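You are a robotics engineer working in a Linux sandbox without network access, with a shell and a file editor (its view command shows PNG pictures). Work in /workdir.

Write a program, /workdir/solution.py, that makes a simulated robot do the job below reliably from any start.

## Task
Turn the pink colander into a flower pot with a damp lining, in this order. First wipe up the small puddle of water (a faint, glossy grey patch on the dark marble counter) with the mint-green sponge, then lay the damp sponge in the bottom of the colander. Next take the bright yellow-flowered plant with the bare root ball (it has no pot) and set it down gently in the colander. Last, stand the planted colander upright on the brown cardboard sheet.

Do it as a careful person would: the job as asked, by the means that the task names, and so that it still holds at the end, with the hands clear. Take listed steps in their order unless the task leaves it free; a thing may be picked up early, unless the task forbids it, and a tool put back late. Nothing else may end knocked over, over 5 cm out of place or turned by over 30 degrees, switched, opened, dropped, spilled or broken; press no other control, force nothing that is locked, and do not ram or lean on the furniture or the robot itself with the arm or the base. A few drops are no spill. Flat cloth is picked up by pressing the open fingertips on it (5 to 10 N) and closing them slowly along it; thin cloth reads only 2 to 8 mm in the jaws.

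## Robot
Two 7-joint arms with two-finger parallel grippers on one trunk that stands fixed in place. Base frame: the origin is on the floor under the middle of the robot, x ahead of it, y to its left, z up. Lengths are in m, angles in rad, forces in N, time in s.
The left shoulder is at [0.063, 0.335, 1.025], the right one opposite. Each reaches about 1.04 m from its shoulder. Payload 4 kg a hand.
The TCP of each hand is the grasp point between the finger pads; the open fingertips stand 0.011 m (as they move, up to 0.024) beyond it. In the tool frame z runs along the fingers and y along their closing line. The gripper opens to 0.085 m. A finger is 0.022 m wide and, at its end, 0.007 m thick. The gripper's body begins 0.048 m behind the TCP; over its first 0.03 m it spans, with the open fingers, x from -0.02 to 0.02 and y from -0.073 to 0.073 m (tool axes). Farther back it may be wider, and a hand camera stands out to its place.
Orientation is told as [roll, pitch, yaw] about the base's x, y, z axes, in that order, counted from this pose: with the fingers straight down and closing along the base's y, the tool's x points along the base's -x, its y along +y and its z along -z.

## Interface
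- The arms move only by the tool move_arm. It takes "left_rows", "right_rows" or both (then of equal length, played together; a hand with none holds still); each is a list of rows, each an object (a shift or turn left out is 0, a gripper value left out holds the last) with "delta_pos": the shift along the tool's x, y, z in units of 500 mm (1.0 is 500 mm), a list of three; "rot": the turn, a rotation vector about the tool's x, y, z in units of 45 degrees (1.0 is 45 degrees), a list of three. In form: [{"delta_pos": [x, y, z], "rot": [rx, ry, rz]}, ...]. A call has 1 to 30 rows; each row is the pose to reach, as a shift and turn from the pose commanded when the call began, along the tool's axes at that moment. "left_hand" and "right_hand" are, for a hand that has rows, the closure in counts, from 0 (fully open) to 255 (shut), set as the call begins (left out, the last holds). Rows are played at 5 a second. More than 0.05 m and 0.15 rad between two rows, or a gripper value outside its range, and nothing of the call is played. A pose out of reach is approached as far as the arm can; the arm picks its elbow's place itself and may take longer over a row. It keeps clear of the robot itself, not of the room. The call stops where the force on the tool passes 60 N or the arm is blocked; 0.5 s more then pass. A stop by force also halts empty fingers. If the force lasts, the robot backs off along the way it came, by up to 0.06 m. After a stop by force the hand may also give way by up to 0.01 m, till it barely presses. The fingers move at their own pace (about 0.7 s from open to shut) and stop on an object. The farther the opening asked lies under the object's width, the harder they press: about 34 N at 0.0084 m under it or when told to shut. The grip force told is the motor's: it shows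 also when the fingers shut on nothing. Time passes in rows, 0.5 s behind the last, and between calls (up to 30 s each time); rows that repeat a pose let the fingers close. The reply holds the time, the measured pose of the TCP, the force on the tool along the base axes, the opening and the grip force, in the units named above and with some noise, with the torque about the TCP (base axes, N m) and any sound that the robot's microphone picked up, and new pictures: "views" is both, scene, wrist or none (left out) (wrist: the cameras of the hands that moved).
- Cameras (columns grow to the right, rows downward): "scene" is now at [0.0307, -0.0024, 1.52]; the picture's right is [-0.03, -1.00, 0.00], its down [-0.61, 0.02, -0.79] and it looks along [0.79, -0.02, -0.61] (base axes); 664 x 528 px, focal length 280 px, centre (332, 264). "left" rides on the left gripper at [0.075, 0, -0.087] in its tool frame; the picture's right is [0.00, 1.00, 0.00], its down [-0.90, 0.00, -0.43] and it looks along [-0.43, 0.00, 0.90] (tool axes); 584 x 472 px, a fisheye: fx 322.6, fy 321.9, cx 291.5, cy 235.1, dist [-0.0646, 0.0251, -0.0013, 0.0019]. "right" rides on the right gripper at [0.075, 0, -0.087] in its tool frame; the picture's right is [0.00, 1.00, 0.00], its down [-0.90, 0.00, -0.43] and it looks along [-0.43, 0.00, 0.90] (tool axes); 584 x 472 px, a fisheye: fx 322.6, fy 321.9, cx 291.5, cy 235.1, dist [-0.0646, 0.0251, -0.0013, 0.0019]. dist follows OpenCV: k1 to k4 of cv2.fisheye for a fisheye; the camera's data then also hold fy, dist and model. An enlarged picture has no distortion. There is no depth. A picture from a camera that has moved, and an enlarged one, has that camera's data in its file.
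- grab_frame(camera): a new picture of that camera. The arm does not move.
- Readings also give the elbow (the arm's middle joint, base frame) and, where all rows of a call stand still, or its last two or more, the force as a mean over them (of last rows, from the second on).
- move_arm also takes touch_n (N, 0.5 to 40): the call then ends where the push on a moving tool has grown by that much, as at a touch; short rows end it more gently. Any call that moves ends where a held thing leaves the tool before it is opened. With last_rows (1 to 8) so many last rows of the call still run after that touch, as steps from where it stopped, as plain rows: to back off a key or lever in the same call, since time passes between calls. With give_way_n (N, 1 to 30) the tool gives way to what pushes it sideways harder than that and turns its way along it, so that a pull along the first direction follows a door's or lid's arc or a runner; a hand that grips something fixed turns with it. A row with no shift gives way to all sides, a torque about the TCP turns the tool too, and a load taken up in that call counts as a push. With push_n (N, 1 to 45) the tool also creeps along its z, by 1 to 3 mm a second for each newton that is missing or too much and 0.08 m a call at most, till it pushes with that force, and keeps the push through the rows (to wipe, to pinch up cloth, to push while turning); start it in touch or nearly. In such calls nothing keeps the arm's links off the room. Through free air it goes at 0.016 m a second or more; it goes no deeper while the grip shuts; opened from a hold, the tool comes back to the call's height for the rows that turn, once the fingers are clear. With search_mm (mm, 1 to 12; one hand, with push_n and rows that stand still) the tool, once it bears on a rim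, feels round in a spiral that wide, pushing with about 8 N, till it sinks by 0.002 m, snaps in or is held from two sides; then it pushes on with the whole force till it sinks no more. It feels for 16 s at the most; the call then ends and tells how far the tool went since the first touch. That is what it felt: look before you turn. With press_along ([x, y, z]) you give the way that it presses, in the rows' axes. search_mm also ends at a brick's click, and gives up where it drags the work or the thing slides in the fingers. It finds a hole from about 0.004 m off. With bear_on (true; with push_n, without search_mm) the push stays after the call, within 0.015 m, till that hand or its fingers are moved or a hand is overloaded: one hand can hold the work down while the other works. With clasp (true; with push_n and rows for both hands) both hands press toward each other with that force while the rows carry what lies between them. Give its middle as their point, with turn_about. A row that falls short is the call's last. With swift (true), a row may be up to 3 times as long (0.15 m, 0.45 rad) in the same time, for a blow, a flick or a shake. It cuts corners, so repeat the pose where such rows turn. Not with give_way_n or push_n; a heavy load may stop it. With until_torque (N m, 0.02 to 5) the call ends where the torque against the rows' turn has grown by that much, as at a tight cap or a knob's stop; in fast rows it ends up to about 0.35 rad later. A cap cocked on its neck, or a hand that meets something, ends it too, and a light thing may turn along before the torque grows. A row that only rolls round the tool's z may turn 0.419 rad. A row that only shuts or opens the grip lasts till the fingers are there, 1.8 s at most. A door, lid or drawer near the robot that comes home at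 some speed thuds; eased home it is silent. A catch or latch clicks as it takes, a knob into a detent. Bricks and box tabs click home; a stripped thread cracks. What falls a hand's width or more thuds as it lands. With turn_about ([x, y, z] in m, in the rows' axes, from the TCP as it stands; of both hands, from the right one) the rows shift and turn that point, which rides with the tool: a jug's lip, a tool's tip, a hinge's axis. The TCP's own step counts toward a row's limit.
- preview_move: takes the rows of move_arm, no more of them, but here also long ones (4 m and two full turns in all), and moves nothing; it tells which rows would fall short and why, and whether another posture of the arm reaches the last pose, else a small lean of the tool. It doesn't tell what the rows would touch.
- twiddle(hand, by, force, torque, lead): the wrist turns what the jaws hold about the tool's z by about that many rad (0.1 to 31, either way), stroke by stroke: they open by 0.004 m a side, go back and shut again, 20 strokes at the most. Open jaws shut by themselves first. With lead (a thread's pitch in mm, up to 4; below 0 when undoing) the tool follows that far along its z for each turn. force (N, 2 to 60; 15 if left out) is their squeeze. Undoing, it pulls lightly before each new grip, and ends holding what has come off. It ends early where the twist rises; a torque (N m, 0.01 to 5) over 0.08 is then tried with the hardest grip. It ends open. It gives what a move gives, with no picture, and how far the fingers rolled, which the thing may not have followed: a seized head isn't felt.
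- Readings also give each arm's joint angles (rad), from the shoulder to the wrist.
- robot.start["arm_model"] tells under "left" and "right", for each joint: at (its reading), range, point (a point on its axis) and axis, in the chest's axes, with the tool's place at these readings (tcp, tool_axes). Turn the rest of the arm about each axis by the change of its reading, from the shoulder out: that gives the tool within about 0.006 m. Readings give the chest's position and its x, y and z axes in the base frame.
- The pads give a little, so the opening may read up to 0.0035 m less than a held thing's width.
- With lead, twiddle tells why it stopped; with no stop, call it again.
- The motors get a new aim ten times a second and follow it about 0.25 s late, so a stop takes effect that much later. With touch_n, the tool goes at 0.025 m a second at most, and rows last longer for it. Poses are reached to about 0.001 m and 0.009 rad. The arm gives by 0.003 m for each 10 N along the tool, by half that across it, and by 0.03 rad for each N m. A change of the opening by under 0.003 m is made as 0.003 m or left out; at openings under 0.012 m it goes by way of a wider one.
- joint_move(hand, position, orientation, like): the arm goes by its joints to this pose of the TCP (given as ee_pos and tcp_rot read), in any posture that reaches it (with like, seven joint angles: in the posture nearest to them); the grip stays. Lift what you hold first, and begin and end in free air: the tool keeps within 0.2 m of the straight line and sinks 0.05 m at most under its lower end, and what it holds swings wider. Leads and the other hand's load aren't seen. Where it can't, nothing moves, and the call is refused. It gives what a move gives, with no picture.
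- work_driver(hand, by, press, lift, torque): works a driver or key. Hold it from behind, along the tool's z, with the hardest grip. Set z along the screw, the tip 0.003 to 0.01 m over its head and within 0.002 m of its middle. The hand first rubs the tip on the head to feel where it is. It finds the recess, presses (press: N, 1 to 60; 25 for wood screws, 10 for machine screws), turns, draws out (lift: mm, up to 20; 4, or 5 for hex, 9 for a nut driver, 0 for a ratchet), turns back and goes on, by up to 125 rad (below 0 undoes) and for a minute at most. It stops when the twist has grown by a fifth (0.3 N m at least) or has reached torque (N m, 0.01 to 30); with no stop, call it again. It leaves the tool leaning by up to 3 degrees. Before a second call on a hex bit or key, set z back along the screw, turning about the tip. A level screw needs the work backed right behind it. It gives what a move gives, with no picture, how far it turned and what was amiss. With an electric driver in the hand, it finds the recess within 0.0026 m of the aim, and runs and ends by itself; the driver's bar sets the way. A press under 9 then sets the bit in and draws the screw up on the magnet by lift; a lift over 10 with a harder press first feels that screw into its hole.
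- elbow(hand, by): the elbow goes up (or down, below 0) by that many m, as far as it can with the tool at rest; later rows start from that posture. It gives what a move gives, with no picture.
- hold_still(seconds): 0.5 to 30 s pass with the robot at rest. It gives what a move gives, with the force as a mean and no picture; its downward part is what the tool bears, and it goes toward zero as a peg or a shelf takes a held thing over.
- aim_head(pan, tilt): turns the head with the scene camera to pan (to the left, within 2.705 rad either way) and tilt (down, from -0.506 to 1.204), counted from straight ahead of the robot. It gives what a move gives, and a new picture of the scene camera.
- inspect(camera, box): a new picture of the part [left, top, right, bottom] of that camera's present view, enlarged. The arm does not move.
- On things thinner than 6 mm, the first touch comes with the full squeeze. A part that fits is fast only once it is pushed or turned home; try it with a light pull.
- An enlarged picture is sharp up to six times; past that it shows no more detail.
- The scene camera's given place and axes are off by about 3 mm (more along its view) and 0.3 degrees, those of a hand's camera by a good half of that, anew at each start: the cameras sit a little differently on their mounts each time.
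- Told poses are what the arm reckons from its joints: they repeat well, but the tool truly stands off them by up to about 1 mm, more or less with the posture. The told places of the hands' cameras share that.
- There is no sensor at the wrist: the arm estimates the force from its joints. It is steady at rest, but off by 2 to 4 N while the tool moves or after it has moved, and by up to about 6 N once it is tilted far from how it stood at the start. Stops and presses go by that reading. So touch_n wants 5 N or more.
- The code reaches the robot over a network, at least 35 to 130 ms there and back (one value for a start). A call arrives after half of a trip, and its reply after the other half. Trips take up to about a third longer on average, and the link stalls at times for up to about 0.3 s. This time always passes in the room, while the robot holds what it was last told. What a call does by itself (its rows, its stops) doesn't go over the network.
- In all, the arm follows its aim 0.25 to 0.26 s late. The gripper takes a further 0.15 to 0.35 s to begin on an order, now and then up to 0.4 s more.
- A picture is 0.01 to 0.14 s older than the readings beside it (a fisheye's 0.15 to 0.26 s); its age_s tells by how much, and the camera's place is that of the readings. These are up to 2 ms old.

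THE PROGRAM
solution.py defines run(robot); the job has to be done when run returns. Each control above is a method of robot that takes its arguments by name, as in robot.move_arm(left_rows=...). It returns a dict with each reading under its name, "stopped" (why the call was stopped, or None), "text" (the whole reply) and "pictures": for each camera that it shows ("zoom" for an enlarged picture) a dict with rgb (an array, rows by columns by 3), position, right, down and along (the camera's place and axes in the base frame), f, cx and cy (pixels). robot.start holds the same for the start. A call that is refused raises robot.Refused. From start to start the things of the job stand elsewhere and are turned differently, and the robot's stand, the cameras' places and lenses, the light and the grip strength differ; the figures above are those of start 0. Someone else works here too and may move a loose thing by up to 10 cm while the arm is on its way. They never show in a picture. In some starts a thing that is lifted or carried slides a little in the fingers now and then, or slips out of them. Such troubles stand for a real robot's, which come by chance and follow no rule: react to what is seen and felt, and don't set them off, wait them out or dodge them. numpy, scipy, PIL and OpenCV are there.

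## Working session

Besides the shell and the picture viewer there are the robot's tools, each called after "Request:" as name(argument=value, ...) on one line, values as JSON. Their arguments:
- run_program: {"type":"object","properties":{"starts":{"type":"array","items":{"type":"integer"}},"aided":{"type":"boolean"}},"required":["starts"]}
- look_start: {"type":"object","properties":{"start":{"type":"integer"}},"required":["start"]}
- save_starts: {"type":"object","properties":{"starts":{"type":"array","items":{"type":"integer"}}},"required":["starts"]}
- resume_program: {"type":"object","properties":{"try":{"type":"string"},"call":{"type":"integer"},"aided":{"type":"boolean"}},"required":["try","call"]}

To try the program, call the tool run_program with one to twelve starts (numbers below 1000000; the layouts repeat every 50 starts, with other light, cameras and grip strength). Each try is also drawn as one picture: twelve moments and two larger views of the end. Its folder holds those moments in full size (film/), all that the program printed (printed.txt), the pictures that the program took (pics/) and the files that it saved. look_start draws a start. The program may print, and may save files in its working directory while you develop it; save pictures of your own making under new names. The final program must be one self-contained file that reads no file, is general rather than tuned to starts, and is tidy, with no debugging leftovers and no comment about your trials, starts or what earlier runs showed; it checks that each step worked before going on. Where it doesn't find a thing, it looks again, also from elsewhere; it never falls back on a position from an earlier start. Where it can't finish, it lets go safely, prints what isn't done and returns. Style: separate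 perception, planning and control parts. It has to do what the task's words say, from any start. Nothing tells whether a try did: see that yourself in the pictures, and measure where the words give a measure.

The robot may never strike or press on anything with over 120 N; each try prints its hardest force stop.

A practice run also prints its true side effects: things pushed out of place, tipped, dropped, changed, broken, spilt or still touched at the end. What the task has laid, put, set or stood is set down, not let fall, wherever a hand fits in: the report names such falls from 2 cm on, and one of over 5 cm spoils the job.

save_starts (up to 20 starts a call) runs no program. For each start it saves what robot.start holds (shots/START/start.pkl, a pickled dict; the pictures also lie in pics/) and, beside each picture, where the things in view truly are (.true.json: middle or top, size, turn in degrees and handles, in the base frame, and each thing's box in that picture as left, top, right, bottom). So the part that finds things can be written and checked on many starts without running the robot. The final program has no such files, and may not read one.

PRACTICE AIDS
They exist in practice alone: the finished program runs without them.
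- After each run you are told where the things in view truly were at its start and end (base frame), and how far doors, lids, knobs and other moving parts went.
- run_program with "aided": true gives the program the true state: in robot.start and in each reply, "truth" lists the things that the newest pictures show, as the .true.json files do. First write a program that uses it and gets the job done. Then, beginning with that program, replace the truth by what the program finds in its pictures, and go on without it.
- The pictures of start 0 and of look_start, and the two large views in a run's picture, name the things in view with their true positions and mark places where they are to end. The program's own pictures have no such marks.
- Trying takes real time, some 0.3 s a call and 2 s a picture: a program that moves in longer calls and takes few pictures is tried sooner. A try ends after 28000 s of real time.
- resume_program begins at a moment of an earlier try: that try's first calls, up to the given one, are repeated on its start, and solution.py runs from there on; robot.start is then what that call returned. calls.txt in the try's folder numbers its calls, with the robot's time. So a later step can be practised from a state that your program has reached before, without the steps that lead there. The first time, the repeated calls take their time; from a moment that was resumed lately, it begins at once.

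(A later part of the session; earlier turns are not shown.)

View /workdir/work/b.png

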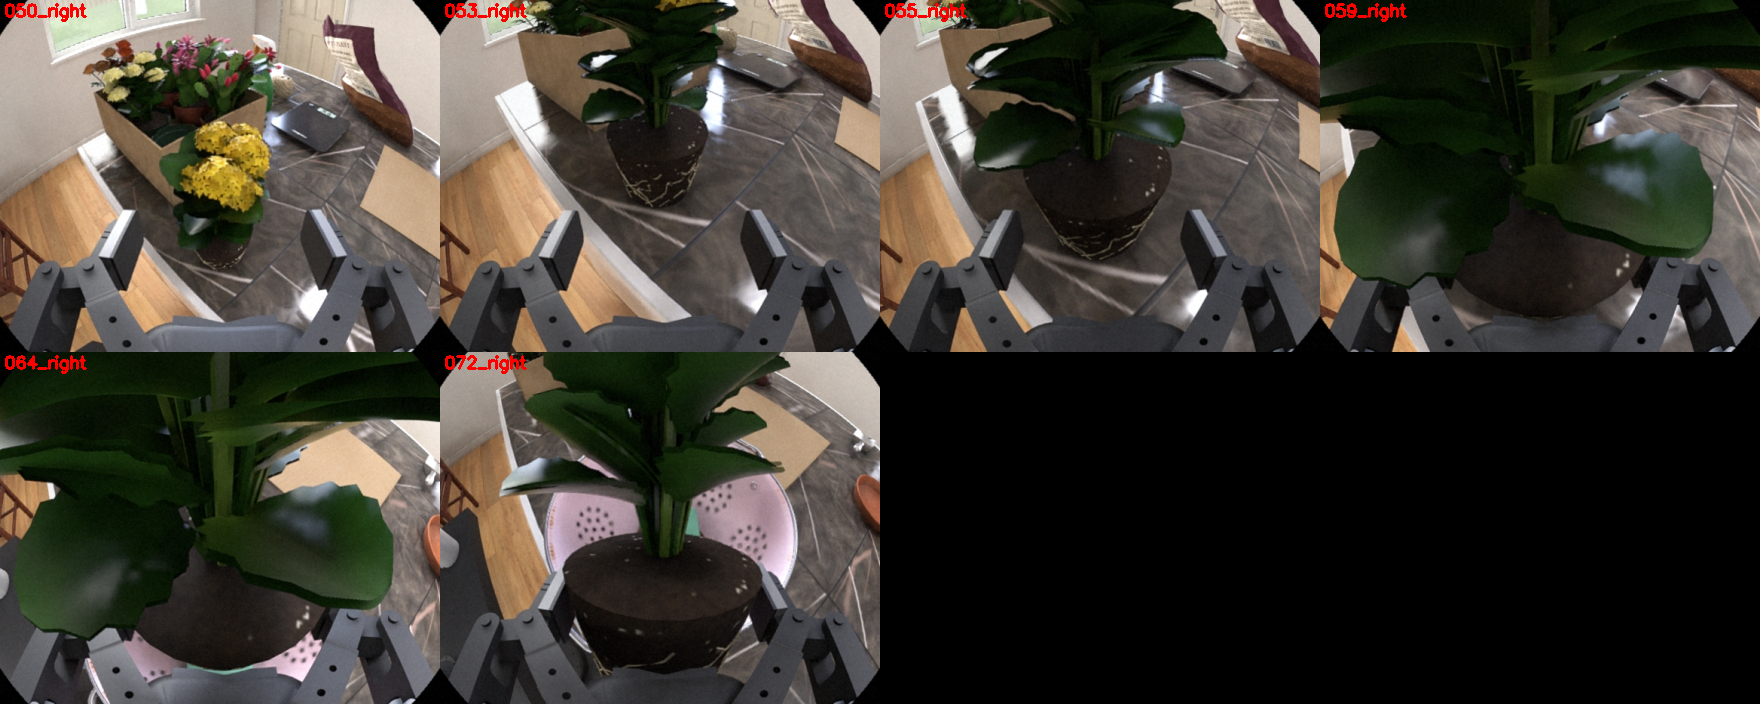

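```bash
cd /workdir; for r in runs/00[3-9]* runs/01[0-8]*; do echo "=== $r"; ls $r | tr '\n' ' '; echo; awk '/^def run/{f=1} f' $r/solution.py | head -30 | cut -c1-200 | grep -v '^$' | head -14; done 2>/dev/null | head -230
```

```text
=== runs/003_start10
pics 
=== runs/004_start10
calls.txt film film.png pics printed.txt solution.py 
def run(robot):
    c=Ctl(robot);T={t['name']:t for t in robot.start['truth']}
    print(robot.start['truth'])
    c.go(left=([.22,.55,1.30],rpy(0,0,0)),right=([.22,-.55,1.30],rpy(0,0,0)))
    r=robot.aim_head(pan=0.,tilt=.8);print(r['text']);print(r.keys())
    p=r['pictures']['scene']
    sp=np.array(T['mint sponge']['centre']);co=np.array(T['colander']['centre']);pl=np.array(T['yellow kalanchoe']['centre'])
    for X,h in((sp+[.07,.02,0],.2),(co,.2),(pl,.2)):
        r=robot.inspect(camera='scene',box=box(p,X,h));print(r['text'],{k:v for k,v in r['pictures']['zoom'].items() if k!='rgb'},r['pictures']['zoom']['rgb'].shape)
    c.go(right=(sp+[.07,.02,.2],zyx(0,0)),left=([pl[0]-.22,pl[1]-.03,1.15],zyx(0,.8)),views='both')
    c.go(left=([pl[0]-.2,pl[1]-.03,1.02],zyx(0,1.1)),views='both')
    c.go(left=([pl[0]-.22,pl[1]-.03,1.3],zyx(0,.5)))
    c.go(left=([pl[0],pl[1],1.25],zyx(0,0)),right=([co[0],co[1],1.2],zyx(0,0)),views='both')
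=== runs/005_start10
calls.txt film film.png pics printed.txt solution.py 
def run(robot):
    c=Ctl(robot);T={t['name']:t for t in robot.start['truth']}
    sp=np.array(T['mint sponge']['centre']);co=np.array(T['colander']['centre']);pl=np.array(T['yellow kalanchoe']['centre'])
    r=robot.preview_move(left_rows=c.rows('left',[(np.array([.22,.55,1.3]),rpy(0,0,0)),(np.array([.5,.37,.96]),zyx(0,1.2))]));print(r)
    r=c.go(right=([.30,-.55,1.25],zyx(-.9,0)));print(r['text'])
    # hand portraits
    P=np.array([.45,0.,1.25])
    r=robot.aim_head(pan=0.,tilt=.45)
    for R in (zyx(-np.pi/2,0),zyx(0,0)):
        r=c.go(left=(P,R),hold=2);print(r['text'][:200])
        robot.inspect(camera='scene',box=box(r['pictures']['scene'] if r.get('pictures') else robot.grab_frame(camera='scene')['pictures']['scene'],P+[0,0,.1],.2))
    r=c.go(left=(P,zyx(-np.pi/2,0)),grip={'left':150})
    robot.inspect(camera='scene',box=box(robot.grab_frame(camera='scene')['pictures']['scene'],P+[0,0,.1],.2))
    # side views
=== runs/006_start10
calls.txt film film.png pics printed.txt solution.py 
def run(robot):
    c=Ctl(robot);T={t['name']:t for t in robot.start['truth']}
    sp=np.array(T['mint sponge']['centre']);co=np.array(T['colander']['centre']);pl=np.array(T['yellow kalanchoe']['centre'])
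    R=zyx(np.radians(-35),0,np.pi)
    jm(c,'left',[.25,.5,1.25],zyx(0,0,np.pi),[0,0,0,1.3,0,1.8,0])
    jm(c,'right',[sp[0],sp[1],1.2],R,[0,.3,0,1.3,0,1.5,-.3])
    robot.aim_head(pan=0.,tilt=.8)
    for g in (20,40,60,80,100,130,160,190,220,240,255,0):
        r=c.go(right=(None,None),grip={'right':g},hold=3)
    c.go(right=([sp[0],sp[1],1.0],R),views='both')
    c.go(right=([sp[0],sp[1],.934],R),step=.015)
    for g in (50,60,70,80,90):
        c.go(right=(None,None),grip={'right':g},hold=3)
    c.go(right=([sp[0],sp[1],.97],R),step=.015,views='both');tr(c,'mint sponge')
=== runs/007_start10
calls.txt film film.png pics printed.txt solution.py 
def run(robot):
    c=Ctl(robot)
    co=np.array([.478,.005,0]);pl=np.array([.5737,.4227,1.003])
    R=zyx(np.radians(-35),0,np.pi)
    c.go(right=([co[0],co[1],1.12],R))
    c.go(right=([co[0],co[1],.99],R),step=.025,hold=2,views='wrist');tr(c,'mint sponge')
    c.go(right=([co[0],co[1],.93],R),step=.004,touch_n=5,views='wrist');tr(c,'mint sponge');tr(c,'colander')
    c.go(right=(None,None),grip={'right':30},hold=4)
    c.go(right=([co[0],co[1],1.15],R),step=.025,views='wrist');tr(c,'mint sponge');tr(c,'colander')
    c.go(right=([co[0]-.05,co[1],1.25],R),grip={'right':0})
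    G=zyx(np.radians(45),np.radians(70),np.pi);a=G[:,2]
    c.go(right=(pl-.12*a+[0,0,.15],G))
    print(c.last['right_joint angles'])
    c.go(right=(pl-.10*a,G),step=.025,hold=2,views='both');tr(c,'yellow kalanchoe')
=== runs/008_start10
calls.txt film film.png pics printed.txt solution.py 
def run(robot):
    c=Ctl(robot);c.log=lambda h:None
    co=np.array([.478,.005,0]);pl=np.array([.5737,.4227,1.003]);K='yellow kalanchoe'
    G=zyx(np.radians(45),np.radians(70),np.pi);a=G[:,2]
    for s in (.05,.04,.03,.025,.02,.016,.012,.008,.004,0):
        c.go(right=(pl-s*a,G),step=.005,hold=1);print(s,end=' ');brief(c,'right',K)
    robot.inspect(camera='scene',box=box(robot.grab_frame(camera='scene')['pictures']['scene'],pl+[0,0,.03],.2))
    c.go(right=(pl-.05*a,G),step=.005,hold=1);brief(c,'right',K)
    G=zyx(np.radians(45),np.radians(85),np.pi);a=G[:,2]
    d=np.array(tp(c,K)['centre'])-[.572,.413,1.023];pl=pl+[d[0],d[1],0]
    for z in (1.0,1.012,1.024,1.036,1.05):
        pl[2]=z
        c.go(right=(pl-.05*a,G),step=.01,grip={'right':0})
        c.go(right=(pl-.008*a,G),step=.005,hold=1);print(z,end=' ');brief(c,'right',K)
=== runs/009_start10
calls.txt film film.png pics printed.txt solution.py 
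def run(robot):
    c=Ctl(robot);c.log=lambda h:None
    co=np.array([.478,.005,0]);K='yellow kalanchoe';S='mint sponge';C='colander'
    p,G=c.pose('right');a=G[:,2]
    c.go(right=([p[0],p[1],1.16],G),step=.02);brief(c,'right',K)
    q=co-.011*a
    c.go(right=([q[0],q[1],1.16],G),step=.025,hold=2);brief(c,'right',K);print(c.last['right_joint angles'])
    for z in (1.09,1.08,1.072,1.068,1.064,1.060,1.056,1.052):
        c.go(right=([q[0],q[1],z],G),step=.015 if z>1.08 else .002,hold=3);brief(c,'right',K,S,C);print(c.last['right_mean force'],c.last['right_torque'])
        if c.last['right_mean force'][2]>5:break
    robot.inspect(camera='scene',box=box(robot.grab_frame(camera='scene')['pictures']['scene'],co+[0,0,1.05],.2))
    c.go(right=(None,None),grip={'right':0},hold=4);brief(c,'right',K,S,C)
    p,G=c.pose('right')
    c.go(right=(p-.1*a,G),step=.01,hold=2,views='both');brief(c,'right',K,S,C)
=== runs/010_start10
calls.txt film film.png pics printed.txt solution.py 
def run(robot):
    c=Ctl(robot);c.log=lambda h:None
    co=np.array([.478,.005,0]);K='yellow kalanchoe';S='mint sponge';C='colander';pl=np.array([.5737,.4227,.999])
    G=zyx(np.radians(40),np.radians(80),np.pi);a=G[:,2]
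    c.go(right=(pl-.10*a,G),step=.02,hold=1,views='wrist');brief(c,'right',K);print(c.last['right_joint angles'])
    c.go(right=(pl-.05*a,G),step=.02,hold=1,views='wrist');brief(c,'right',K)
    c.go(right=(pl-.004*a,G),step=.006,hold=2,views='wrist');brief(c,'right',K)
    c.go(right=(None,None),grip={'right':255},hold=6);brief(c,'right',K)
    p,_=c.pose('right')
    c.go(right=(p+[0,0,.02],G),step=.006,hold=2,views='wrist');brief(c,'right',K)
    c.go(right=([p[0],p[1],1.16],G),step=.02);brief(c,'right',K)
    G=zyx(np.radians(75),np.radians(80),np.pi);a=G[:,2]
    q=co-.004*a
    c.go(right=([q[0],q[1],1.16],G),step=.025,hold=2);brief(c,'right',K);print(c.last['right_joint angles'])
=== runs/011_start10
calls.txt film film.png pics printed.txt solution.py 
def run(robot):
    c=Ctl(robot);c.log=lambda h:None
    A=Arm(robot.start,'right')
    jm(c,'left',[.22,.55,1.25],zyx(0,0,np.pi),[0,0,0,1.3,0,1.8,0])
    robot.aim_head(pan=0.3,tilt=.8)
    pl,_,_=axis(c);pl[2]=.999
    H0,H1=np.radians(35),np.radians(65);TH=np.radians(86)
    G=zyx(H0,TH,np.pi);a=G[:,2]
    p=pl-.1*a+[0,0,.22];q,ok=A.ik(p,G,[1.1,.6,.2,1.6,.3,-.5,-.4]);print(q,ok)
    jm(c,'right',p,G,q)
    def rep(tag):
        x,y,t=axis(c);p,R=c.pose('right');d=R.T@(x-p);L=c.last
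        print(f"  {tag}: ax {np.round(d*1000).astype(int)} rel {(np.degrees(np.arctan2(-R[1,2],-R[0,2]))-y)%360:.0f} tilt {t} w{L['right_grip_width']} g{L['right_gripper_force']} {(L['stopped'] or '')
        return t
=== runs/011_start8
calls.txt film film.png pics printed.txt solution.py 
def run(robot):
    c=Ctl(robot);c.log=lambda h:None
    A=Arm(robot.start,'right')
    jm(c,'left',[.22,.55,1.25],zyx(0,0,np.pi),[0,0,0,1.3,0,1.8,0])
    robot.aim_head(pan=0.3,tilt=.8)
    pl,_,_=axis(c);pl[2]=.999
    H0,H1=np.radians(35),np.radians(65);TH=np.radians(86)
    G=zyx(H0,TH,np.pi);a=G[:,2]
    p=pl-.1*a+[0,0,.22];q,ok=A.ik(p,G,[1.1,.6,.2,1.6,.3,-.5,-.4]);print(q,ok)
    jm(c,'right',p,G,q)
    def rep(tag):
        x,y,t=axis(c);p,R=c.pose('right');d=R.T@(x-p);L=c.last
        print(f"  {tag}: ax {np.round(d*1000).astype(int)} rel {(np.degrees(np.arctan2(-R[1,2],-R[0,2]))-y)%360:.0f} tilt {t} w{L['right_grip_width']} g{L['right_gripper_force']} {(L['stopped'] or '')
        return t
=== runs/012_start20
calls.txt film film.png pics printed.txt solution.py 
def run(robot):
    c=Ctl(robot);c.log=lambda h:None
    A=Arm(robot.start,'right')
    jm(c,'left',[.22,.55,1.25],zyx(0,0,np.pi),[0,0,0,1.3,0,1.8,0])
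    robot.aim_head(pan=0.3,tilt=.8)
    pl,_,_=axis(c)
    G=zyx(np.radians(42),np.radians(86),np.pi);a=G[:,2]
    p=pl-.1*a+[0,0,.2];q=posture(A,p,G)
    jm(c,'right',p,G,q)
    def rep(tag):
        x,y,t=axis(c);p,R=c.pose('right');d=R.T@(x-p);L=c.last
        print(f"  {tag}: ax {np.round(d*1000).astype(int)} rel {(np.degrees(np.arctan2(-R[1,2],-R[0,2]))-y)%360:.0f} tilt {t} w{L['right_grip_width']} g{L['right_gripper_force']} Fz{L['right_wrist_for
        return t
    for z in (.084,.092,.10,.11,.12,.13):
=== runs/012_start22
calls.txt film film.png pics printed.txt solution.py 
def run(robot):
    c=Ctl(robot);c.log=lambda h:None
    A=Arm(robot.start,'right')
    jm(c,'left',[.22,.55,1.25],zyx(0,0,np.pi),[0,0,0,1.3,0,1.8,0])
    robot.aim_head(pan=0.3,tilt=.8)
    pl,_,_=axis(c)
    G=zyx(np.radians(42),np.radians(86),np.pi);a=G[:,2]
    p=pl-.1*a+[0,0,.2];q=posture(A,p,G)
    jm(c,'right',p,G,q)
    def rep(tag):
        x,y,t=axis(c);p,R=c.pose('right');d=R.T@(x-p);L=c.last
        print(f"  {tag}: ax {np.round(d*1000).astype(int)} rel {(np.degrees(np.arctan2(-R[1,2],-R[0,2]))-y)%360:.0f} tilt {t} w{L['right_grip_width']} g{L['right_gripper_force']} Fz{L['right_wrist_for
        return t
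    for z in (.084,.092,.10,.11,.12,.13):
=== runs/012_start24
calls.txt film film.png pics printed.txt solution.py 
def run(robot):
    c=Ctl(robot);c.log=lambda h:None
    A=Arm(robot.start,'right')
    jm(c,'left',[.22,.55,1.25],zyx(0,0,np.pi),[0,0,0,1.3,0,1.8,0])
    robot.aim_head(pan=0.3,tilt=.8)
    pl,_,_=axis(c)
    G=zyx(np.radians(42),np.radians(86),np.pi);a=G[:,2]
    p=pl-.1*a+[0,0,.2];q=posture(A,p,G)
    jm(c,'right',p,G,q)
    def rep(tag):
        x,y,t=axis(c);p,R=c.pose('right');d=R.T@(x-p);L=c.last
        print(f"  {tag}: ax {np.round(d*1000).astype(int)} rel {(np.degrees(np.arctan2(-R[1,2],-R[0,2]))-y)%360:.0f} tilt {t} w{L['right_grip_width']} g{L['right_gripper_force']} Fz{L['right_wrist_for
        return t
    for z in (.084,.092,.10,.11,.12,.13):
=== runs/012_start8
calls.txt film film.png pics printed.txt solution.py 
def run(robot):
    c=Ctl(robot);c.log=lambda h:None
    A=Arm(robot.start,'right')
    jm(c,'left',[.22,.55,1.25],zyx(0,0,np.pi),[0,0,0,1.3,0,1.8,0])
    robot.aim_head(pan=0.3,tilt=.8)
    pl,_,_=axis(c)
    G=zyx(np.radians(42),np.radians(86),np.pi);a=G[:,2]
    p=pl-.1*a+[0,0,.2];q=posture(A,p,G)
    jm(c,'right',p,G,q)
    def rep(tag):
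        x,y,t=axis(c);p,R=c.pose('right');d=R.T@(x-p);L=c.last
        print(f"  {tag}: ax {np.round(d*1000).astype(int)} rel {(np.degrees(np.arctan2(-R[1,2],-R[0,2]))-y)%360:.0f} tilt {t} w{L['right_grip_width']} g{L['right_gripper_force']} Fz{L['right_wrist_for
        return t
    for z in (.084,.092,.10,.11,.12,.13):
=== runs/013_start20
calls.txt film film.png pics printed.txt solution.py 
def run(robot):
    c=Ctl(robot);c.log=lambda h:None
    p,R=c.pose('right');print(p)
    A=Arm(robot.start,'left')
    robot.inspect(camera='scene',box=box(robot.grab_frame(camera='scene')['pictures']['scene'],p,.12))
    robot.grab_frame(camera='right')
    for hd,d,el in ((-35,.15,25),(-15,.15,30)):
        G=zyx(np.radians(hd),np.radians(90-el),0);a=G[:,2]
        x=p-d*a+[0,0,.01]
        q=posture(A,x+[0,0,.15],G);print(q)
        try:
            if hd==-35: jm(c,'left',x+[0,0,.15],G,q)
        except Exception as e: print(e)
        c.go(left=(x,G),step=.02,hold=2,views='wrist');print(c.pose('left')[0],x)
=== runs/014_start24
calls.txt film film.png pics printed.txt solution.py 
def run(robot):
    c=Ctl(robot);c.log=lambda h:None
    A=Arm(robot.start,'right')
```

```bash
cd /workdir; for r in runs/008_start10 runs/009_start10 runs/010_start10 runs/011_start10 runs/011_start8 runs/012_start20 runs/012_start24 runs/014_start24 runs/014_start8 runs/015_start10; do echo "=== $r"; cut -c1-170 $r/printed.txt | head -28; done; awk '/^def run/{f=1} f' runs/012_start20/solution.py | tail -n +13; awk '/^def run/{f=1} f' runs/014_start24/solution.py
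```

```text
=== runs/008_start10
0.05 86.0 [0.5399, 0.3899, 1.0199] F [1.6, -0.9, -0.4] w 0.085 g 0.0  {'centre': [0.572, 0.413, 1.023], 'yaw': 158.0, 'tilt': 0, 'foot_top_z': [0.91, 1.135]}
0.04 87.4 [0.5472, 0.396, 1.0168] F [-0.3, -1.7, 0.4] w 0.085 g 0.0  {'centre': [0.572, 0.413, 1.023], 'yaw': 158.0, 'tilt': 0, 'foot_top_z': [0.91, 1.135]}
0.03 88.8 [0.554, 0.4027, 1.0131] F [-0.6, -0.3, -2.0] w 0.085 g 0.1  {'centre': [0.572, 0.413, 1.023], 'yaw': 158.0, 'tilt': 0, 'foot_top_z': [0.91, 1.135]}
0.025 89.8 [0.5574, 0.4059, 1.0111] F [-0.1, -0.1, -2.4] w 0.085 g 0.1  {'centre': [0.572, 0.413, 1.023], 'yaw': 158.0, 'tilt': 0, 'foot_top_z': [0.91, 1.135]}
0.02 90.9 [0.5604, 0.4096, 1.0105] F [1.3, -1.1, 0.8] w 0.085 g 0.0  {'centre': [0.572, 0.413, 1.023], 'yaw': 158.0, 'tilt': 0, 'foot_top_z': [0.91, 1.135]}
0.016 91.9 [0.5628, 0.4121, 1.0082] F [-1.5, -0.5, -0.8] w 0.085 g 0.1  {'centre': [0.572, 0.413, 1.023], 'yaw': 158.0, 'tilt': 0, 'foot_top_z': [0.91, 1.135]}
0.012 92.9 [0.5652, 0.414, 1.0081] F [0.3, -1.3, 2.3] w 0.085 g 0.1  {'centre': [0.575, 0.415, 1.022], 'yaw': 159.0, 'tilt': 0, 'foot_top_z': [0.91, 1.135]}
0.008 94.1 [0.5688, 0.4181, 1.0067] F [-1.3, -2.0, 3.4] w 0.085 g 0.1  {'centre': [0.579, 0.42, 1.023], 'yaw': 159.0, 'tilt': 0, 'foot_top_z': [0.91, 1.136]}
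0.004 95.1 [0.5709, 0.4192, 1.0052] F [-0.4, -2.1, 4.6] w 0.085 g 0.1  {'centre': [0.583, 0.423, 1.022], 'yaw': 160.0, 'tilt': 0, 'foot_top_z': [0.91, 1.135]}
0 96.1 [0.5746, 0.4225, 1.0017] F [-0.4, -2.1, 4.4] w 0.085 g 0.1  {'centre': [0.588, 0.429, 1.022], 'yaw': 160.0, 'tilt': 0, 'foot_top_z': [0.91, 1.135]}
99.3 [0.5399, 0.391, 1.0184] F [0.6, -0.1, 0.3] w 0.085 g 0.1  {'centre': [0.588, 0.429, 1.023], 'yaw': 160.0, 'tilt': 0, 'foot_top_z': [0.91, 1.135]}
1.0 103.3 [0.5844, 0.4335, 1.0005] F [2.1, -2.0, 0.0] w 0.085 g 0.0  {'centre': [0.588, 0.429, 1.023], 'yaw': 161.0, 'tilt': 0, 'foot_top_z': [0.91, 1.135]}
111.9 [0.5845, 0.433, 1.0005] F [0.5, -1.1, -1.1] w 0.0207 g 4.1  {'centre': [0.585, 0.431, 1.023], 'yaw': 141.0, 'tilt': 0, 'foot_top_z': [0.91, 1.135]}
1.012 118.9 [0.5841, 0.4333, 1.013] F [0.4, 0.7, -0.8] w 0.085 g 0.1  {'centre': [0.585, 0.431, 1.023], 'yaw': 141.0, 'tilt': 0, 'foot_top_z': [0.91, 1.135]}
121.1 [0.5841, 0.4335, 1.0129] F [1.8, 0.1, -1.6] w 0.053 g 17.4  {'centre': [0.585, 0.434, 1.023], 'yaw': 134.0, 'tilt': 0, 'foot_top_z': [0.91, 1.136]}
1.024 127.6 [0.5843, 0.4337, 1.0251] F [0.3, -0.2, -0.8] w 0.085 g 0.0  {'centre': [0.586, 0.434, 1.023], 'yaw': 134.0, 'tilt': 0, 'foot_top_z': [0.91, 1.135]}
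129.2 [0.5845, 0.433, 1.0254] F [0.4, -0.4, 0.1] w 0.0538 g 16.7  {'centre': [0.587, 0.435, 1.023], 'yaw': 136.0, 'tilt': 0, 'foot_top_z': [0.91, 1.135]}
1.036 135.7 [0.5842, 0.4343, 1.0356] F [2.0, -1.0, -0.3] w 0.085 g 0.0  {'centre': [0.596, 0.438, 1.023], 'yaw': 151.0, 'tilt': 0, 'foot_top_z': [0.91, 1.135]}
137.5 [0.585, 0.4333, 1.0364] F [2.9, -0.6, -1.5] w 0.0534 g 17.3  {'centre': [0.592, 0.453, 1.024], 'yaw': 153.0, 'tilt': 1, 'foot_top_z': [0.909, 1.138]}
1.05 143.9 [0.585, 0.4323, 1.0499] F [0.3, -0.2, -1.1] w 0.0846 g 0.0  {'centre': [0.593, 0.45, 1.023], 'yaw': 153.0, 'tilt': 0, 'foot_top_z': [0.91, 1.135]}
146.2 [0.5848, 0.4328, 1.0497] F [-0.6, -0.5, -2.1] w 0.053 g 17.3  {'centre': [0.587, 0.453, 1.027], 'yaw': 156.0, 'tilt': 9, 'foot_top_z': [0.905, 1.149]}
=== runs/009_start10
98.0 [0.5692, 0.417, 1.1198] F [0.6, 0.7, -2.7] w 0.0215 g 0.0 stopped in row 5 (right hand): the held thing left the tool; {'centre': [0.588, 0.438, 1.131], 'yaw': 137.0
103.0 [0.4713, -0.0022, 1.1595] F [1.3, -1.8, 0.1] w 0.0215 g 0.1  {'centre': [0.714, 0.418, 0.956], 'yaw': -131.0, 'tilt': 80, 'foot_top_z': [0.862, 1.05]}
[2.503, 0.157, 2.175, 2.246, 1.114, -0.538, -1.014]
105.4 [0.4705, -0.0024, 1.0901] F [1.2, -1.5, -0.4] w 0.0215 g 0.1  {'centre': [0.714, 0.418, 0.956], 'yaw': -131.0, 'tilt': 80, 'foot_top_z': [0.862, 1.05]} {'centre': [
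[0.93, -0.95, -0.54] [0.22, -0.27, 0.32]
107.8 [0.4708, -0.0027, 1.0801] F [-0.2, -1.3, -0.8] w 0.0215 g 0.0  {'centre': [0.714, 0.418, 0.956], 'yaw': -131.0, 'tilt': 80, 'foot_top_z': [0.862, 1.05]} {'centre': 
[0.17, -1.24, -0.74] [0.22, -0.27, 0.07]
110.0 [0.4709, -0.0019, 1.0723] F [0.5, -1.8, -0.5] w 0.0215 g 0.0  {'centre': [0.714, 0.418, 0.956], 'yaw': -131.0, 'tilt': 80, 'foot_top_z': [0.862, 1.05]} {'centre': [
[0.48, -1.78, -0.53] [0.07, -0.13, 0.18]
111.8 [0.4703, -0.0021, 1.0679] F [-0.2, -0.3, 0.2] w 0.0215 g 0.0  {'centre': [0.714, 0.418, 0.956], 'yaw': -131.0, 'tilt': 80, 'foot_top_z': [0.862, 1.05]} {'centre': [
[-0.05, -0.29, 0.05] [0.06, -0.2, 0.0]
113.4 [0.4714, -0.0029, 1.0637] F [-0.4, -1.0, -1.0] w 0.0215 g 0.1  {'centre': [0.714, 0.418, 0.956], 'yaw': -131.0, 'tilt': 80, 'foot_top_z': [0.862, 1.05]} {'centre': 
[-0.38, -0.78, -0.81] [0.15, -0.34, 0.02]
115.1 [0.4697, -0.0021, 1.0601] F [0.3, -1.0, -0.3] w 0.0215 g 0.1  {'centre': [0.714, 0.418, 0.956], 'yaw': -131.0, 'tilt': 80, 'foot_top_z': [0.862, 1.05]} {'centre': [
[0.33, -0.98, -0.34] [0.13, -0.28, 0.18]
116.9 [0.4712, -0.0017, 1.0578] F [-0.8, -0.9, 4.6] w 0.0215 g 0.1  {'centre': [0.714, 0.418, 0.956], 'yaw': -131.0, 'tilt': 80, 'foot_top_z': [0.862, 1.05]} {'centre': [
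[-0.55, -0.92, 4.58] [-0.29, 0.21, 0.04]
118.7 [0.4703, -0.0024, 1.053] F [-0.3, -0.5, 7.7] w 0.0215 g 0.0  {'centre': [0.714, 0.418, 0.956], 'yaw': -131.0, 'tilt': 80, 'foot_top_z': [0.862, 1.05]} {'centre': [0
[-0.7, -1.4, 7.9] [-0.67, 0.37, 0.02]
122.9 [0.4717, -0.0007, 1.0549] F [0.7, -0.5, -0.7] w 0.085 g 0.0  {'centre': [0.714, 0.418, 0.956], 'yaw': -131.0, 'tilt': 80, 'foot_top_z': [0.862, 1.05]} {'centre': [0
124.8 [0.4445, -0.0297, 1.0627] F [0.7, 0.4, -0.4] w 0.085 g 0.0  {'centre': [0.714, 0.418, 0.956], 'yaw': -131.0, 'tilt': 80, 'foot_top_z': [0.862, 1.05]} {'centre': [0.
127.8 [0.3718, -0.2, 1.207] F [0.1, -0.2, 0.0] w 0.085 g 0.1  {'centre': [0.714, 0.418, 0.956], 'yaw': -131.0, 'tilt': 80, 'foot_top_z': [0.862, 1.05]} {'centre': [0.474,
=== runs/010_start10
86.6 [0.4977, 0.3603, 1.0165] F [1.2, -1.2, -0.6] w 0.085 g 0.0  [0.572, 0.413, 1.023] 158.0 0 |
[1.667, 1.028, 0.909, 1.546, -0.386, -0.405, -0.443]
88.3 [0.5371, 0.3902, 1.0076] F [0.1, -0.3, 0.1] w 0.085 g 0.1  [0.572, 0.413, 1.023] 158.0 0 |
91.0 [0.5699, 0.4198, 1.0] F [0.0, -0.9, 1.7] w 0.085 g 0.2  [0.577, 0.419, 1.023] 158.0 0 |
94.4 [0.5691, 0.4225, 1.0021] F [0.8, 1.4, 2.6] w 0.0238 g 44.8  [0.574, 0.423, 1.023] 147.0 1 |
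96.2 [0.5701, 0.4203, 1.0196] F [1.5, -0.6, -2.4] w 0.0207 g 45.6  [0.574, 0.421, 1.041] 135.0 4 |
98.4 [0.5698, 0.4218, 1.1595] F [1.3, -1.9, -3.9] w 0.0203 g 44.9  [0.575, 0.423, 1.183] 136.0 10 |
101.0 [0.5225, 0.2121, 1.1611] F [0.1, -1.3, 1.4] w 0.0 g 35.6 stopped in row 10 (right hand): the held thing left the tool [0.776, 0.417, 0.967] -128.0 77 |
[0.852, 0.407, 0.119, 1.841, 0.49, -0.565, -0.426]
105.0 [0.4768, 0.0085, 1.1407] F [2.6, -0.2, 4.5] w 0.0 g 36.4  [0.765, 0.431, 0.966] -173.0 79 | [0.478, 0.005, 0.963] | [0.478, 0.005, 0.976] 77.0 0 |
[2.56, -0.46, 4.28] [-0.29, -0.27, 0.44]
107.9 [0.4768, 0.0085, 1.1407] F [2.5, -0.2, 4.6] w 0.085 g 0.2  [0.765, 0.431, 0.966] -173.0 79 | [0.478, 0.005, 0.963] | [0.478, 0.005, 0.976] 77.0 0 |
111.1 [0.5091, -0.081, 1.1811] F [2.2, 1.6, 1.7] w 0.085 g 0.0  [0.765, 0.431, 0.966] -173.0 79 | [0.478, 0.005, 0.963] | [0.478, 0.005, 0.976] 77.0 0 |
113.4 [0.5258, -0.2256, 1.2866] F [2.5, -0.1, 3.3] w 0.085 g 0.0  [0.765, 0.431, 0.966] -173.0 79 | [0.478, 0.005, 0.963] | [0.478, 0.005, 0.976] 77.0 0 |
=== runs/011_start10
   q [-0.236, -0.086, 0.625, 1.267, 0.052, 1.941, 0.88]
[ 1.82109988  0.93806759  1.309419    1.31442563 -0.89992006  0.01809383
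  0.00527822] True
Traceback (most recent call last):
  File "solution.py", line 95, in run
    jm(c,'right',p,G,q)
    ~~^^^^^^^^^^^^^^^^^
  File "solution.py", line 43, in jm
    c.last=c.r.joint_move(hand=h,position=[float(x) for x in p],orientation=torpy(R),**kw);c.log([h]);print('   q',c.last[h+'_joint angles'])
           ~~~~~~~~~~~~~~^^^^^^^^^^^^^^^^^^^^^^^^^^^^^^^^^^^^^^^^^^^^^^^^^^^^^^^^^^^^^^^^^
Refused: it found no way there; nothing moved
=== runs/011_start8
   q [-0.199, -0.087, 0.654, 1.267, 0.058, 1.943, 0.869]
[ 1.61037475  0.83431939  1.05177456  1.28643703 -0.6371815  -0.09545915
 -0.07236614] True
   q [1.602, 0.826, 1.03, 1.288, -0.712, -0.103, 0.019]
  in: ax [ 0  1 -1] rel 107 tilt 0 w0.0851 g0.1   shut: ax [ 0 -2 -1] rel 105 tilt 0 w0.024 g36.9   up: ax [-1 -2  0] rel 105 tilt 0 w0.024 g37.0   moved: ax [ 2 -2  4] r
  in: ax [ 2 40 27] rel 117 tilt 0 w0.0851 g0.3   shut: ax [ 2  5 40] rel 118 tilt 0 w0.0128 g0.4   up: ax [-10   8  51] rel 116 tilt 5 w0.0128 g0.1   moved: ax [-2 50 69
  in: ax [1 1 4] rel 80 tilt 0 w0.0851 g0.1   shut: ax [ 0 -1  4] rel 83 tilt 0 w0.0208 g36.0   up: ax [ 0 -1  4] rel 83 tilt 0 w0.0208 g35.5   moved: ax [ 2 -1  8] rel 8
  in: ax [ 0  0 -2] rel 53 tilt 0 w0.0851 g0.0   shut: ax [ 0 -2 -1] rel 58 tilt 1 w0.0272 g36.0   up: ax [ 0 -2 -1] rel 58 tilt 1 w0.0275 g35.8   moved: ax [ 2 -2  2] re
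  in: ax [ 1  0 -2] rel 28 tilt 0 w0.0851 g0.1   shut: ax [ 0  0 -2] rel 29 tilt 0 w0.0317 g36.6   up: ax [ 0  0 -1] rel 28 tilt 1 w0.0317 g36.6   moved: ax [1 0 3] rel 2
  in: ax [ 0  0 -2] rel 357 tilt 0 w0.0851 g0.1   shut: ax [ 0  0 -1] rel 358 tilt 0 w0.0368 g37.5   up: ax [-1  0 -2] rel 357 tilt 0 w0.0368 g36.6   moved: ax [0 0 3] re
  in: ax [ -3 -24 -14] rel 359 tilt 5 w0.0851 g0.7   shut: ax [-2  1 -7] rel 14 tilt 2 w0.0328 g36.5   up: ax [-2  1 -7] rel 14 tilt 2 w0.0328 g37.4   moved: ax [-1  1 -3
  in: ax [ -1 -18 -16] rel 360 tilt 0 w0.0851 g0.0   shut: ax [ -2   0 -10] rel 21 tilt 2 w0.0328 g36.6   up: ax [-2  1 -9] rel 21 tilt 2 w0.0328 g36.9   moved: ax [-1  0
  in: ax [  0 -19  -1] rel 337 tilt 0 w0.0848 g0.0   shut: ax [ 0 -1  8] rel 341 tilt 1 w0.0365 g37.2   up: ax [ 0 -1  8] rel 340 tilt 1 w0.0365 g37.3   moved: ax [-1 -1 
  in: ax [  0 -25  -4] rel 338 tilt 1 w0.0851 g0.2   shut: ax [ 0 -1  8] rel 338 tilt 1 w0.036 g36.7   up: ax [ 0 -1  8] rel 338 tilt 1 w0.036 g37.1   moved: ax [ 0 -2 13
  in: ax [ -2 -25  -6] rel 338 tilt 3 w0.0848 g0.5   shut: ax [ 0 -1  7] rel 334 tilt 1 w0.0355 g36.6   up: ax [ 0 -1  7] rel 334 tilt 1 w0.0352 g37.1   moved: ax [-1 -1 
  in: ax [ -6 -25   2] rel 325 tilt 14 w0.0851 g0.0   shut: ax [-1 -1 16] rel 317 tilt 10 w0.0323 g36.3   up: ax [-1 -1 16] rel 317 tilt 10 w0.0323 g36.8   moved: ax [-2 
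=== runs/012_start20
   q [-0.147, -0.094, 0.695, 1.269, 0.065, 1.943, 0.864]
   q [1.293, 0.557, 0.367, 1.562, -0.534, -0.459, 0.278]
0.084  in: ax [6 1 0] rel 11 tilt 0 w0.0852 g0.7 Fz3.4   shut: ax [3 0 7] rel 18 tilt 1 w0.0329 g25.8 Fz5.6   up: ax [ 3 -1  7] rel 18 tilt 3 w0.0329 g25.1 Fz-2.2   out: 
0.092  in: ax [-1 -1  0] rel 348 tilt 0 w0.0847 g0.1 Fz2.0   shut: ax [ 1 -1  3] rel 360 tilt 1 w0.0367 g25.9 Fz1.8   up: ax [1 0 3] rel 360 tilt 1 w0.0367 g25.7 Fz-1.5  
0.1  in: ax [ -3 -24  -8] rel 360 tilt 8 w0.0852 g0.0 Fz-0.3   shut: ax [1 0 2] rel 3 tilt 2 w0.0367 g25.4 Fz1.8   up: ax [1 0 2] rel 3 tilt 1 w0.0367 g25.7 Fz-1.5   out:
0.11  in: ax [ -2 -25 -10] rel 5 tilt 6 w0.0852 g0.0 Fz-0.7   shut: ax [1 0 1] rel 20 tilt 2 w0.0324 g26.1 Fz2.9   up: ax [ 1 -1  1] rel 20 tilt 1 w0.0324 g25.9 Fz-0.1   
0.12  in: ax [-30  -5  12] rel 335 tilt 1 w0.0852 g0.0 Fz3.7   shut: ax [-24  -2  32] rel 318 tilt 4 w0.0691 g0.0 Fz3.4 stopped in row 2 (right hand): the held thing left
0.13  in: ax [-40  -2   8] rel 339 tilt 2 w0.0852 g0.1 Fz1.7   shut: ax [-34  12  30] rel 325 tilt 11 w0.0439 g25.8 Fz1.1   up: ax [-34  12  30] rel 325 tilt 11 w0.0439 g
=== runs/012_start24
   q [-0.215, -0.086, 0.642, 1.264, 0.054, 1.944, 0.874]
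   q [1.276, 0.6, 0.456, 1.496, -0.36, -0.387, 0.068]
0.084  in: ax [ 5 -1  3] rel 199 tilt 0 w0.0853 g0.5 Fz0.8   shut: ax [ 1  0 11] rel 202 tilt 3 w0.034 g34.8 Fz3.9   up: ax [ 1  0 12] rel 202 tilt 3 w0.034 g34.4 Fz0.9  
0.092  in: ax [ -1 -12   8] rel 193 tilt 2 w0.0853 g0.3 Fz-1.3   shut: ax [ 1 -2 29] rel 226 tilt 3 w0.0183 g20.6 Fz-0.9   up: ax [ 1 -3 29] rel 226 tilt 3 w0.0183 g20.4 
0.1  in: ax [ -8 -32  20] rel 216 tilt 0 w0.0853 g0.1 Fz-0.7   shut: ax [-4 -8 36] rel 209 tilt 9 w0.0144 g17.5 Fz0.7   up: ax [-4 -8 36] rel 209 tilt 9 w0.0144 g17.4 Fz-
0.11  in: ax [-78  72 107] rel 134 tilt 87 w0.0853 g0.0 Fz-0.8   shut: ax [-82  44  90] rel 257 tilt 81 w0.0136 g0.1 Fz0.1   up: ax [-94  45  91] rel 257 tilt 81 w0.0136 
=== runs/014_start24
   q [-0.215, -0.086, 0.642, 1.264, 0.054, 1.944, 0.874]
   q [1.293, 0.604, 0.548, 1.288, -0.15, 0.117, -0.164]
 in:[ 2 -5  3] r182 t0 shut:[ 2 -6  4] r181 t0 w0.0812 g36.7 up:[ 1 -6  5] r181 t0 moved:[11 -5 21] r182 t15 w0.0812 g35.4 open:[ 9 -7 21] r181 t15 out:[-11  -5  87] r182
 in:[ 1 -3  4] r143 t0 shut:[ 1 -5  5] r142 t0 w0.0812 g36.0 up:[ 0 -6  6] r142 t0 moved:[10 -6 22] r141 t15 w0.0812 g35.1 open:[ 4 -9 13] r143 t9 out:[-15  -7  81] r154 
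 in:[ 0 -2  5] r117 t0 shut:[ 0 -4  6] r117 t0 w0.0808 g34.0 up:[-1 -4  6] r117 t0 moved:[11 -5 22] r116 t16 w0.0808 g34.3 open:[10 -4 21] r116 t15 out:[-9 -5 85] r117 t0
 in:[2 0 3] r87 t2 shut:[ 2 -2  4] r86 t1 w0.0804 g32.0 up:[ 3 -2  4] r86 t2 moved:[13 -2 20] r86 t17 w0.0804 g32.3 open:[13 -1 18] r86 t16 out:[-13  -3  85] r87 t0 off [
 in:[-1  1  2] r58 t0 shut:[0 1 2] r58 t0 w0.0808 g33.9 up:[0 1 3] r58 t1 moved:[ 9  1 18] r59 t15 w0.0808 g34.3 open:[ 7  1 14] r58 t13 out:[-12   0  83] r40 t0 off [ -7
 in:[2 2 5] r20 t0 shut:[1 4 6] r21 t0 w0.0808 g34.3 up:[1 5 6] r21 t1 moved:[ 9  5 22] r21 t15 w0.0808 g34.2 open:[ 2  4 14] r21 t10 out:[-7  5 88] r20 t0 off [ 0. -8.  
=== runs/014_start8
   q [-0.199, -0.087, 0.654, 1.265, 0.058, 1.944, 0.873]
   q [1.265, 0.667, 0.511, 1.164, -0.026, 0.175, -0.302]
 in:[2 0 8] r100 t0 shut:[ 3 -3  8] r99 t0 w0.0795 g32.3 up:[ 2 -3  8] r99 t0 moved:[13 -2 23] r99 t15 w0.0795 g31.9 open:[12 -3 23] r98 t14 out:[-7  0 90] r104 t0 off [-
 in:[0 1 0] r71 t0 shut:[0 0 1] r71 t0 w0.0808 g34.7 up:[0 0 2] r71 t0 moved:[11  0 16] r71 t15 w0.0808 g34.9 open:[ 9  3 14] r71 t14 out:[-17   0  79] r69 t0 off [-11. -
 in:[4 0 0] r41 t0 shut:[3 3 0] r42 t0 w0.0795 g29.9 up:[3 4 0] r42 t1 moved:[12  3 17] r43 t15 w0.0795 g30.1 open:[ 5  1 10] r45 t11 out:[-12   1  86] r41 t0 off [ -5. -
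 in:[1 3 4] r18 t0 shut:[0 4 5] r18 t0 w0.0813 g34.9 up:[0 5 5] r19 t0 moved:[ 9  5 21] r19 t15 w0.0813 g35.1 open:[ 4  6 13] r19 t10 out:[-11   5  88] r18 t0 off [-1. -9
 in:[2 4 4] r358 t0 shut:[2 6 5] r359 t0 w0.0808 g34.1 up:[1 6 5] r359 t0 moved:[ 9  5 22] r359 t15 w0.0808 g34.2 open:[ 0  8 11] r1 t8 out:[-10   6  86] r1 t0 off [ -0. 
 in:[3 4 4] r340 t0 shut:[3 6 5] r340 t0 w0.0803 g34.4 up:[3 6 5] r340 t0 moved:[ 9  6 22] r340 t15 w0.0803 g33.7 open:[ 6  9 18] r341 t13 out:[-11   4  87] r343 t0 off [
=== runs/015_start10
pre 84.2 [0.514, 0.3633, 0.9827] F [-0.8, -1.3, -0.4] w 0.085 g 0.0  [0.572, 0.413, 1.023] 158.0 0 | [0.478, 0.005, 0.976] 77.0 0 | [0.478, 0.005, 0.963] |
     el [0.033, 0.0519, 1.1989]
in 86.8 [0.5732, 0.4225, 0.9517] F [0.2, -1.2, -0.1] w 0.085 g 0.0  [0.572, 0.413, 1.023] 158.0 0 | [0.478, 0.005, 0.976] 77.0 0 | [0.478, 0.005, 0.963] |
     el [0.1161, 0.062, 1.1661]
shut 88.6 [0.573, 0.4223, 0.9519] F [0.3, -1.3, 0.2] w 0.0803 g 39.7  [0.572, 0.413, 1.023] 158.0 0 | [0.478, 0.005, 0.976] 77.0 0 | [0.478, 0.005, 0.963] |
     el [0.1161, 0.0621, 1.1671]
up 90.0 [0.5743, 0.4229, 0.9814] F [1.3, -0.2, -3.4] w 0.0803 g 40.5  [0.574, 0.414, 1.052] 159.0 0 | [0.478, 0.005, 0.976] 77.0 0 | [0.478, 0.005, 0.963] |
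     el [0.1268, 0.0481, 1.1961]
high 92.8 [0.5733, 0.4219, 1.1215] F [-1.7, -0.5, -0.5] w 0.0796 g 36.2  [0.587, 0.428, 1.194] 163.0 15 | [0.478, 0.005, 0.976] 77.0 0 | [0.478, 0.005, 0.963] |
     el [0.2889, -0.0591, 1.251]
over 96.2 [0.4826, 0.0136, 1.1212] F [0.5, -1.7, -1.6] w 0.0796 g 35.7  [0.495, 0.026, 1.193] 178.0 17 | [0.478, 0.005, 0.976] 77.0 0 | [0.478, 0.005, 0.963] |
     el [0.242, -0.4871, 1.37]
low 98.5 [0.4821, 0.0142, 1.0452] F [1.4, 0.9, -1.4] w 0.0776 g 37.7  [0.498, 0.031, 1.121] 179.0 19 | [0.478, 0.005, 0.976] 77.0 0 | [0.478, 0.005, 0.963] |
     el [0.2621, -0.4679, 1.3681]
z 100.3 [0.4828, 0.0144, 1.0346] F [0.5, 0.8, -0.8] w 0.0776 g 36.8  [0.498, 0.031, 1.111] 179.0 19 | [0.478, 0.005, 0.976] 77.0 0 | [0.478, 0.005, 0.963] |
     el [0.263, -0.4612, 1.3691]
[0.43, 0.6, -0.85]
z 101.9 [0.4819, 0.014, 1.0299] F [-0.4, 0.8, -1.1] w 0.0776 g 37.5  [0.497, 0.03, 1.106] 179.0 18 | [0.478, 0.005, 0.976] 77.0 0 | [0.478, 0.005, 0.963] |
     el [0.2648, -0.4611, 1.3678]
[-0.27, 0.51, -0.95]
z 103.3 [0.4823, 0.014, 1.026] F [0.3, -0.6, -1.1] w 0.0776 g 36.8  [0.497, 0.03, 1.103] 179.0 18 | [0.478, 0.005, 0.976] 77.0 0 | [0.478, 0.005, 0.963] |
     el [0.2639, -0.4571, 1.37]
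[0.15, -0.52, -1.16]
z 104.9 [0.4822, 0.014, 1.0223] F [0.4, -0.2, -1.8] w 0.0776 g 37.2  [0.498, 0.03, 1.099] 179.0 19 | [0.478, 0.005, 0.976] 77.0 0 | [0.478, 0.005, 0.963] |
     el [0.267, -0.457, 1.3681]
[0.27, -0.23, -1.88]
z 106.5 [0.4823, 0.0144, 1.0183] F [0.2, 1.5, -1.7] w 0.0776 g 36.9  [0.498, 0.03, 1.095] 179.0 19 | [0.478, 0.005, 0.976] 77.0 0 | [0.478, 0.005, 0.963] |
     el [0.2692, -0.455, 1.3682]
        return t
    for z in (.084,.092,.10,.11,.12,.13):
        pl,_,_=axis(c);pl[2]=.91+z;print(z,end='')
        c.go(right=(pl-.07*a,G),step=.03)
        c.go(right=(pl,G),step=.012,hold=1);rep('in')
        c.go(right=(None,None),grip={'right':215},hold=3);rep('shut')
        c.go(right=(pl+[0,0,.012],G),step=.006,hold=2);rep('up')
        c.go(right=(pl,G),step=.006)
        c.go(right=(None,None),grip={'right':0},hold=3)
        c.go(right=(pl-.07*a,G),step=.015);t=rep('out');print()
        if t>20:break
def run(robot):
    c=Ctl(robot);c.log=lambda h:None
    A=Arm(robot.start,'right')
    jm(c,'left',[.22,.55,1.25],zyx(0,0,np.pi),[0,0,0,1.3,0,1.8,0])
    robot.aim_head(pan=0.3,tilt=.8)
    home,_,_=axis(c)
    H0,H1=np.radians(25),np.radians(55);TH=np.radians(70)
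    G=zyx(np.radians(42),TH,np.pi);a=G[:,2]
    p=home-.1*a+[0,0,.2];q=posture(A,p,G)
    jm(c,'right',p,G,q)
    def rep(tag):
        x,y,t=axis(c);p,R=c.pose('right');d=R.T@(x-p);L=c.last
        print(f" {tag}:{np.round(d*1000).astype(int)} r{(np.degrees(np.arctan2(-R[1,2],-R[0,2]))-y)%360:.0f} t{t}"+(f" w{L['right_grip_width']} g{L['right_gripper_force']}" if tag in('shut','moved') else '')+(L['stopped'] or '')[:50],end='')
        return t
    for k in range(6):
        G=zyx(H0,TH,np.pi);a=G[:,2];pl,_,_=axis(c);pl[2]=.952
        c.go(right=(pl-.07*a,G),step=.03)
        c.go(right=(pl,G),step=.01,hold=1);rep('in')
        c.go(right=(None,None),grip={'right':45},hold=3);rep('shut')
        c.go(right=(pl+[0,0,.018],G),step=.006);rep('up')
        G=zyx(H1,TH-np.radians(15),np.pi)
        c.go(right=(home+[0,0,.02],G),step=.02,astep=.08,hold=2);rep('moved')
        c.go(right=(home+[0,0,.0075],G),step=.004)
        c.go(right=(None,None),grip={'right':0},hold=3);rep('open')
        c.go(right=(home+[0,0,.0075]-.09*G[:,2],G),step=.008);t=rep('out');print(' off',np.round((axis(c)[0]-home)*1000))
        if t>20:break
```

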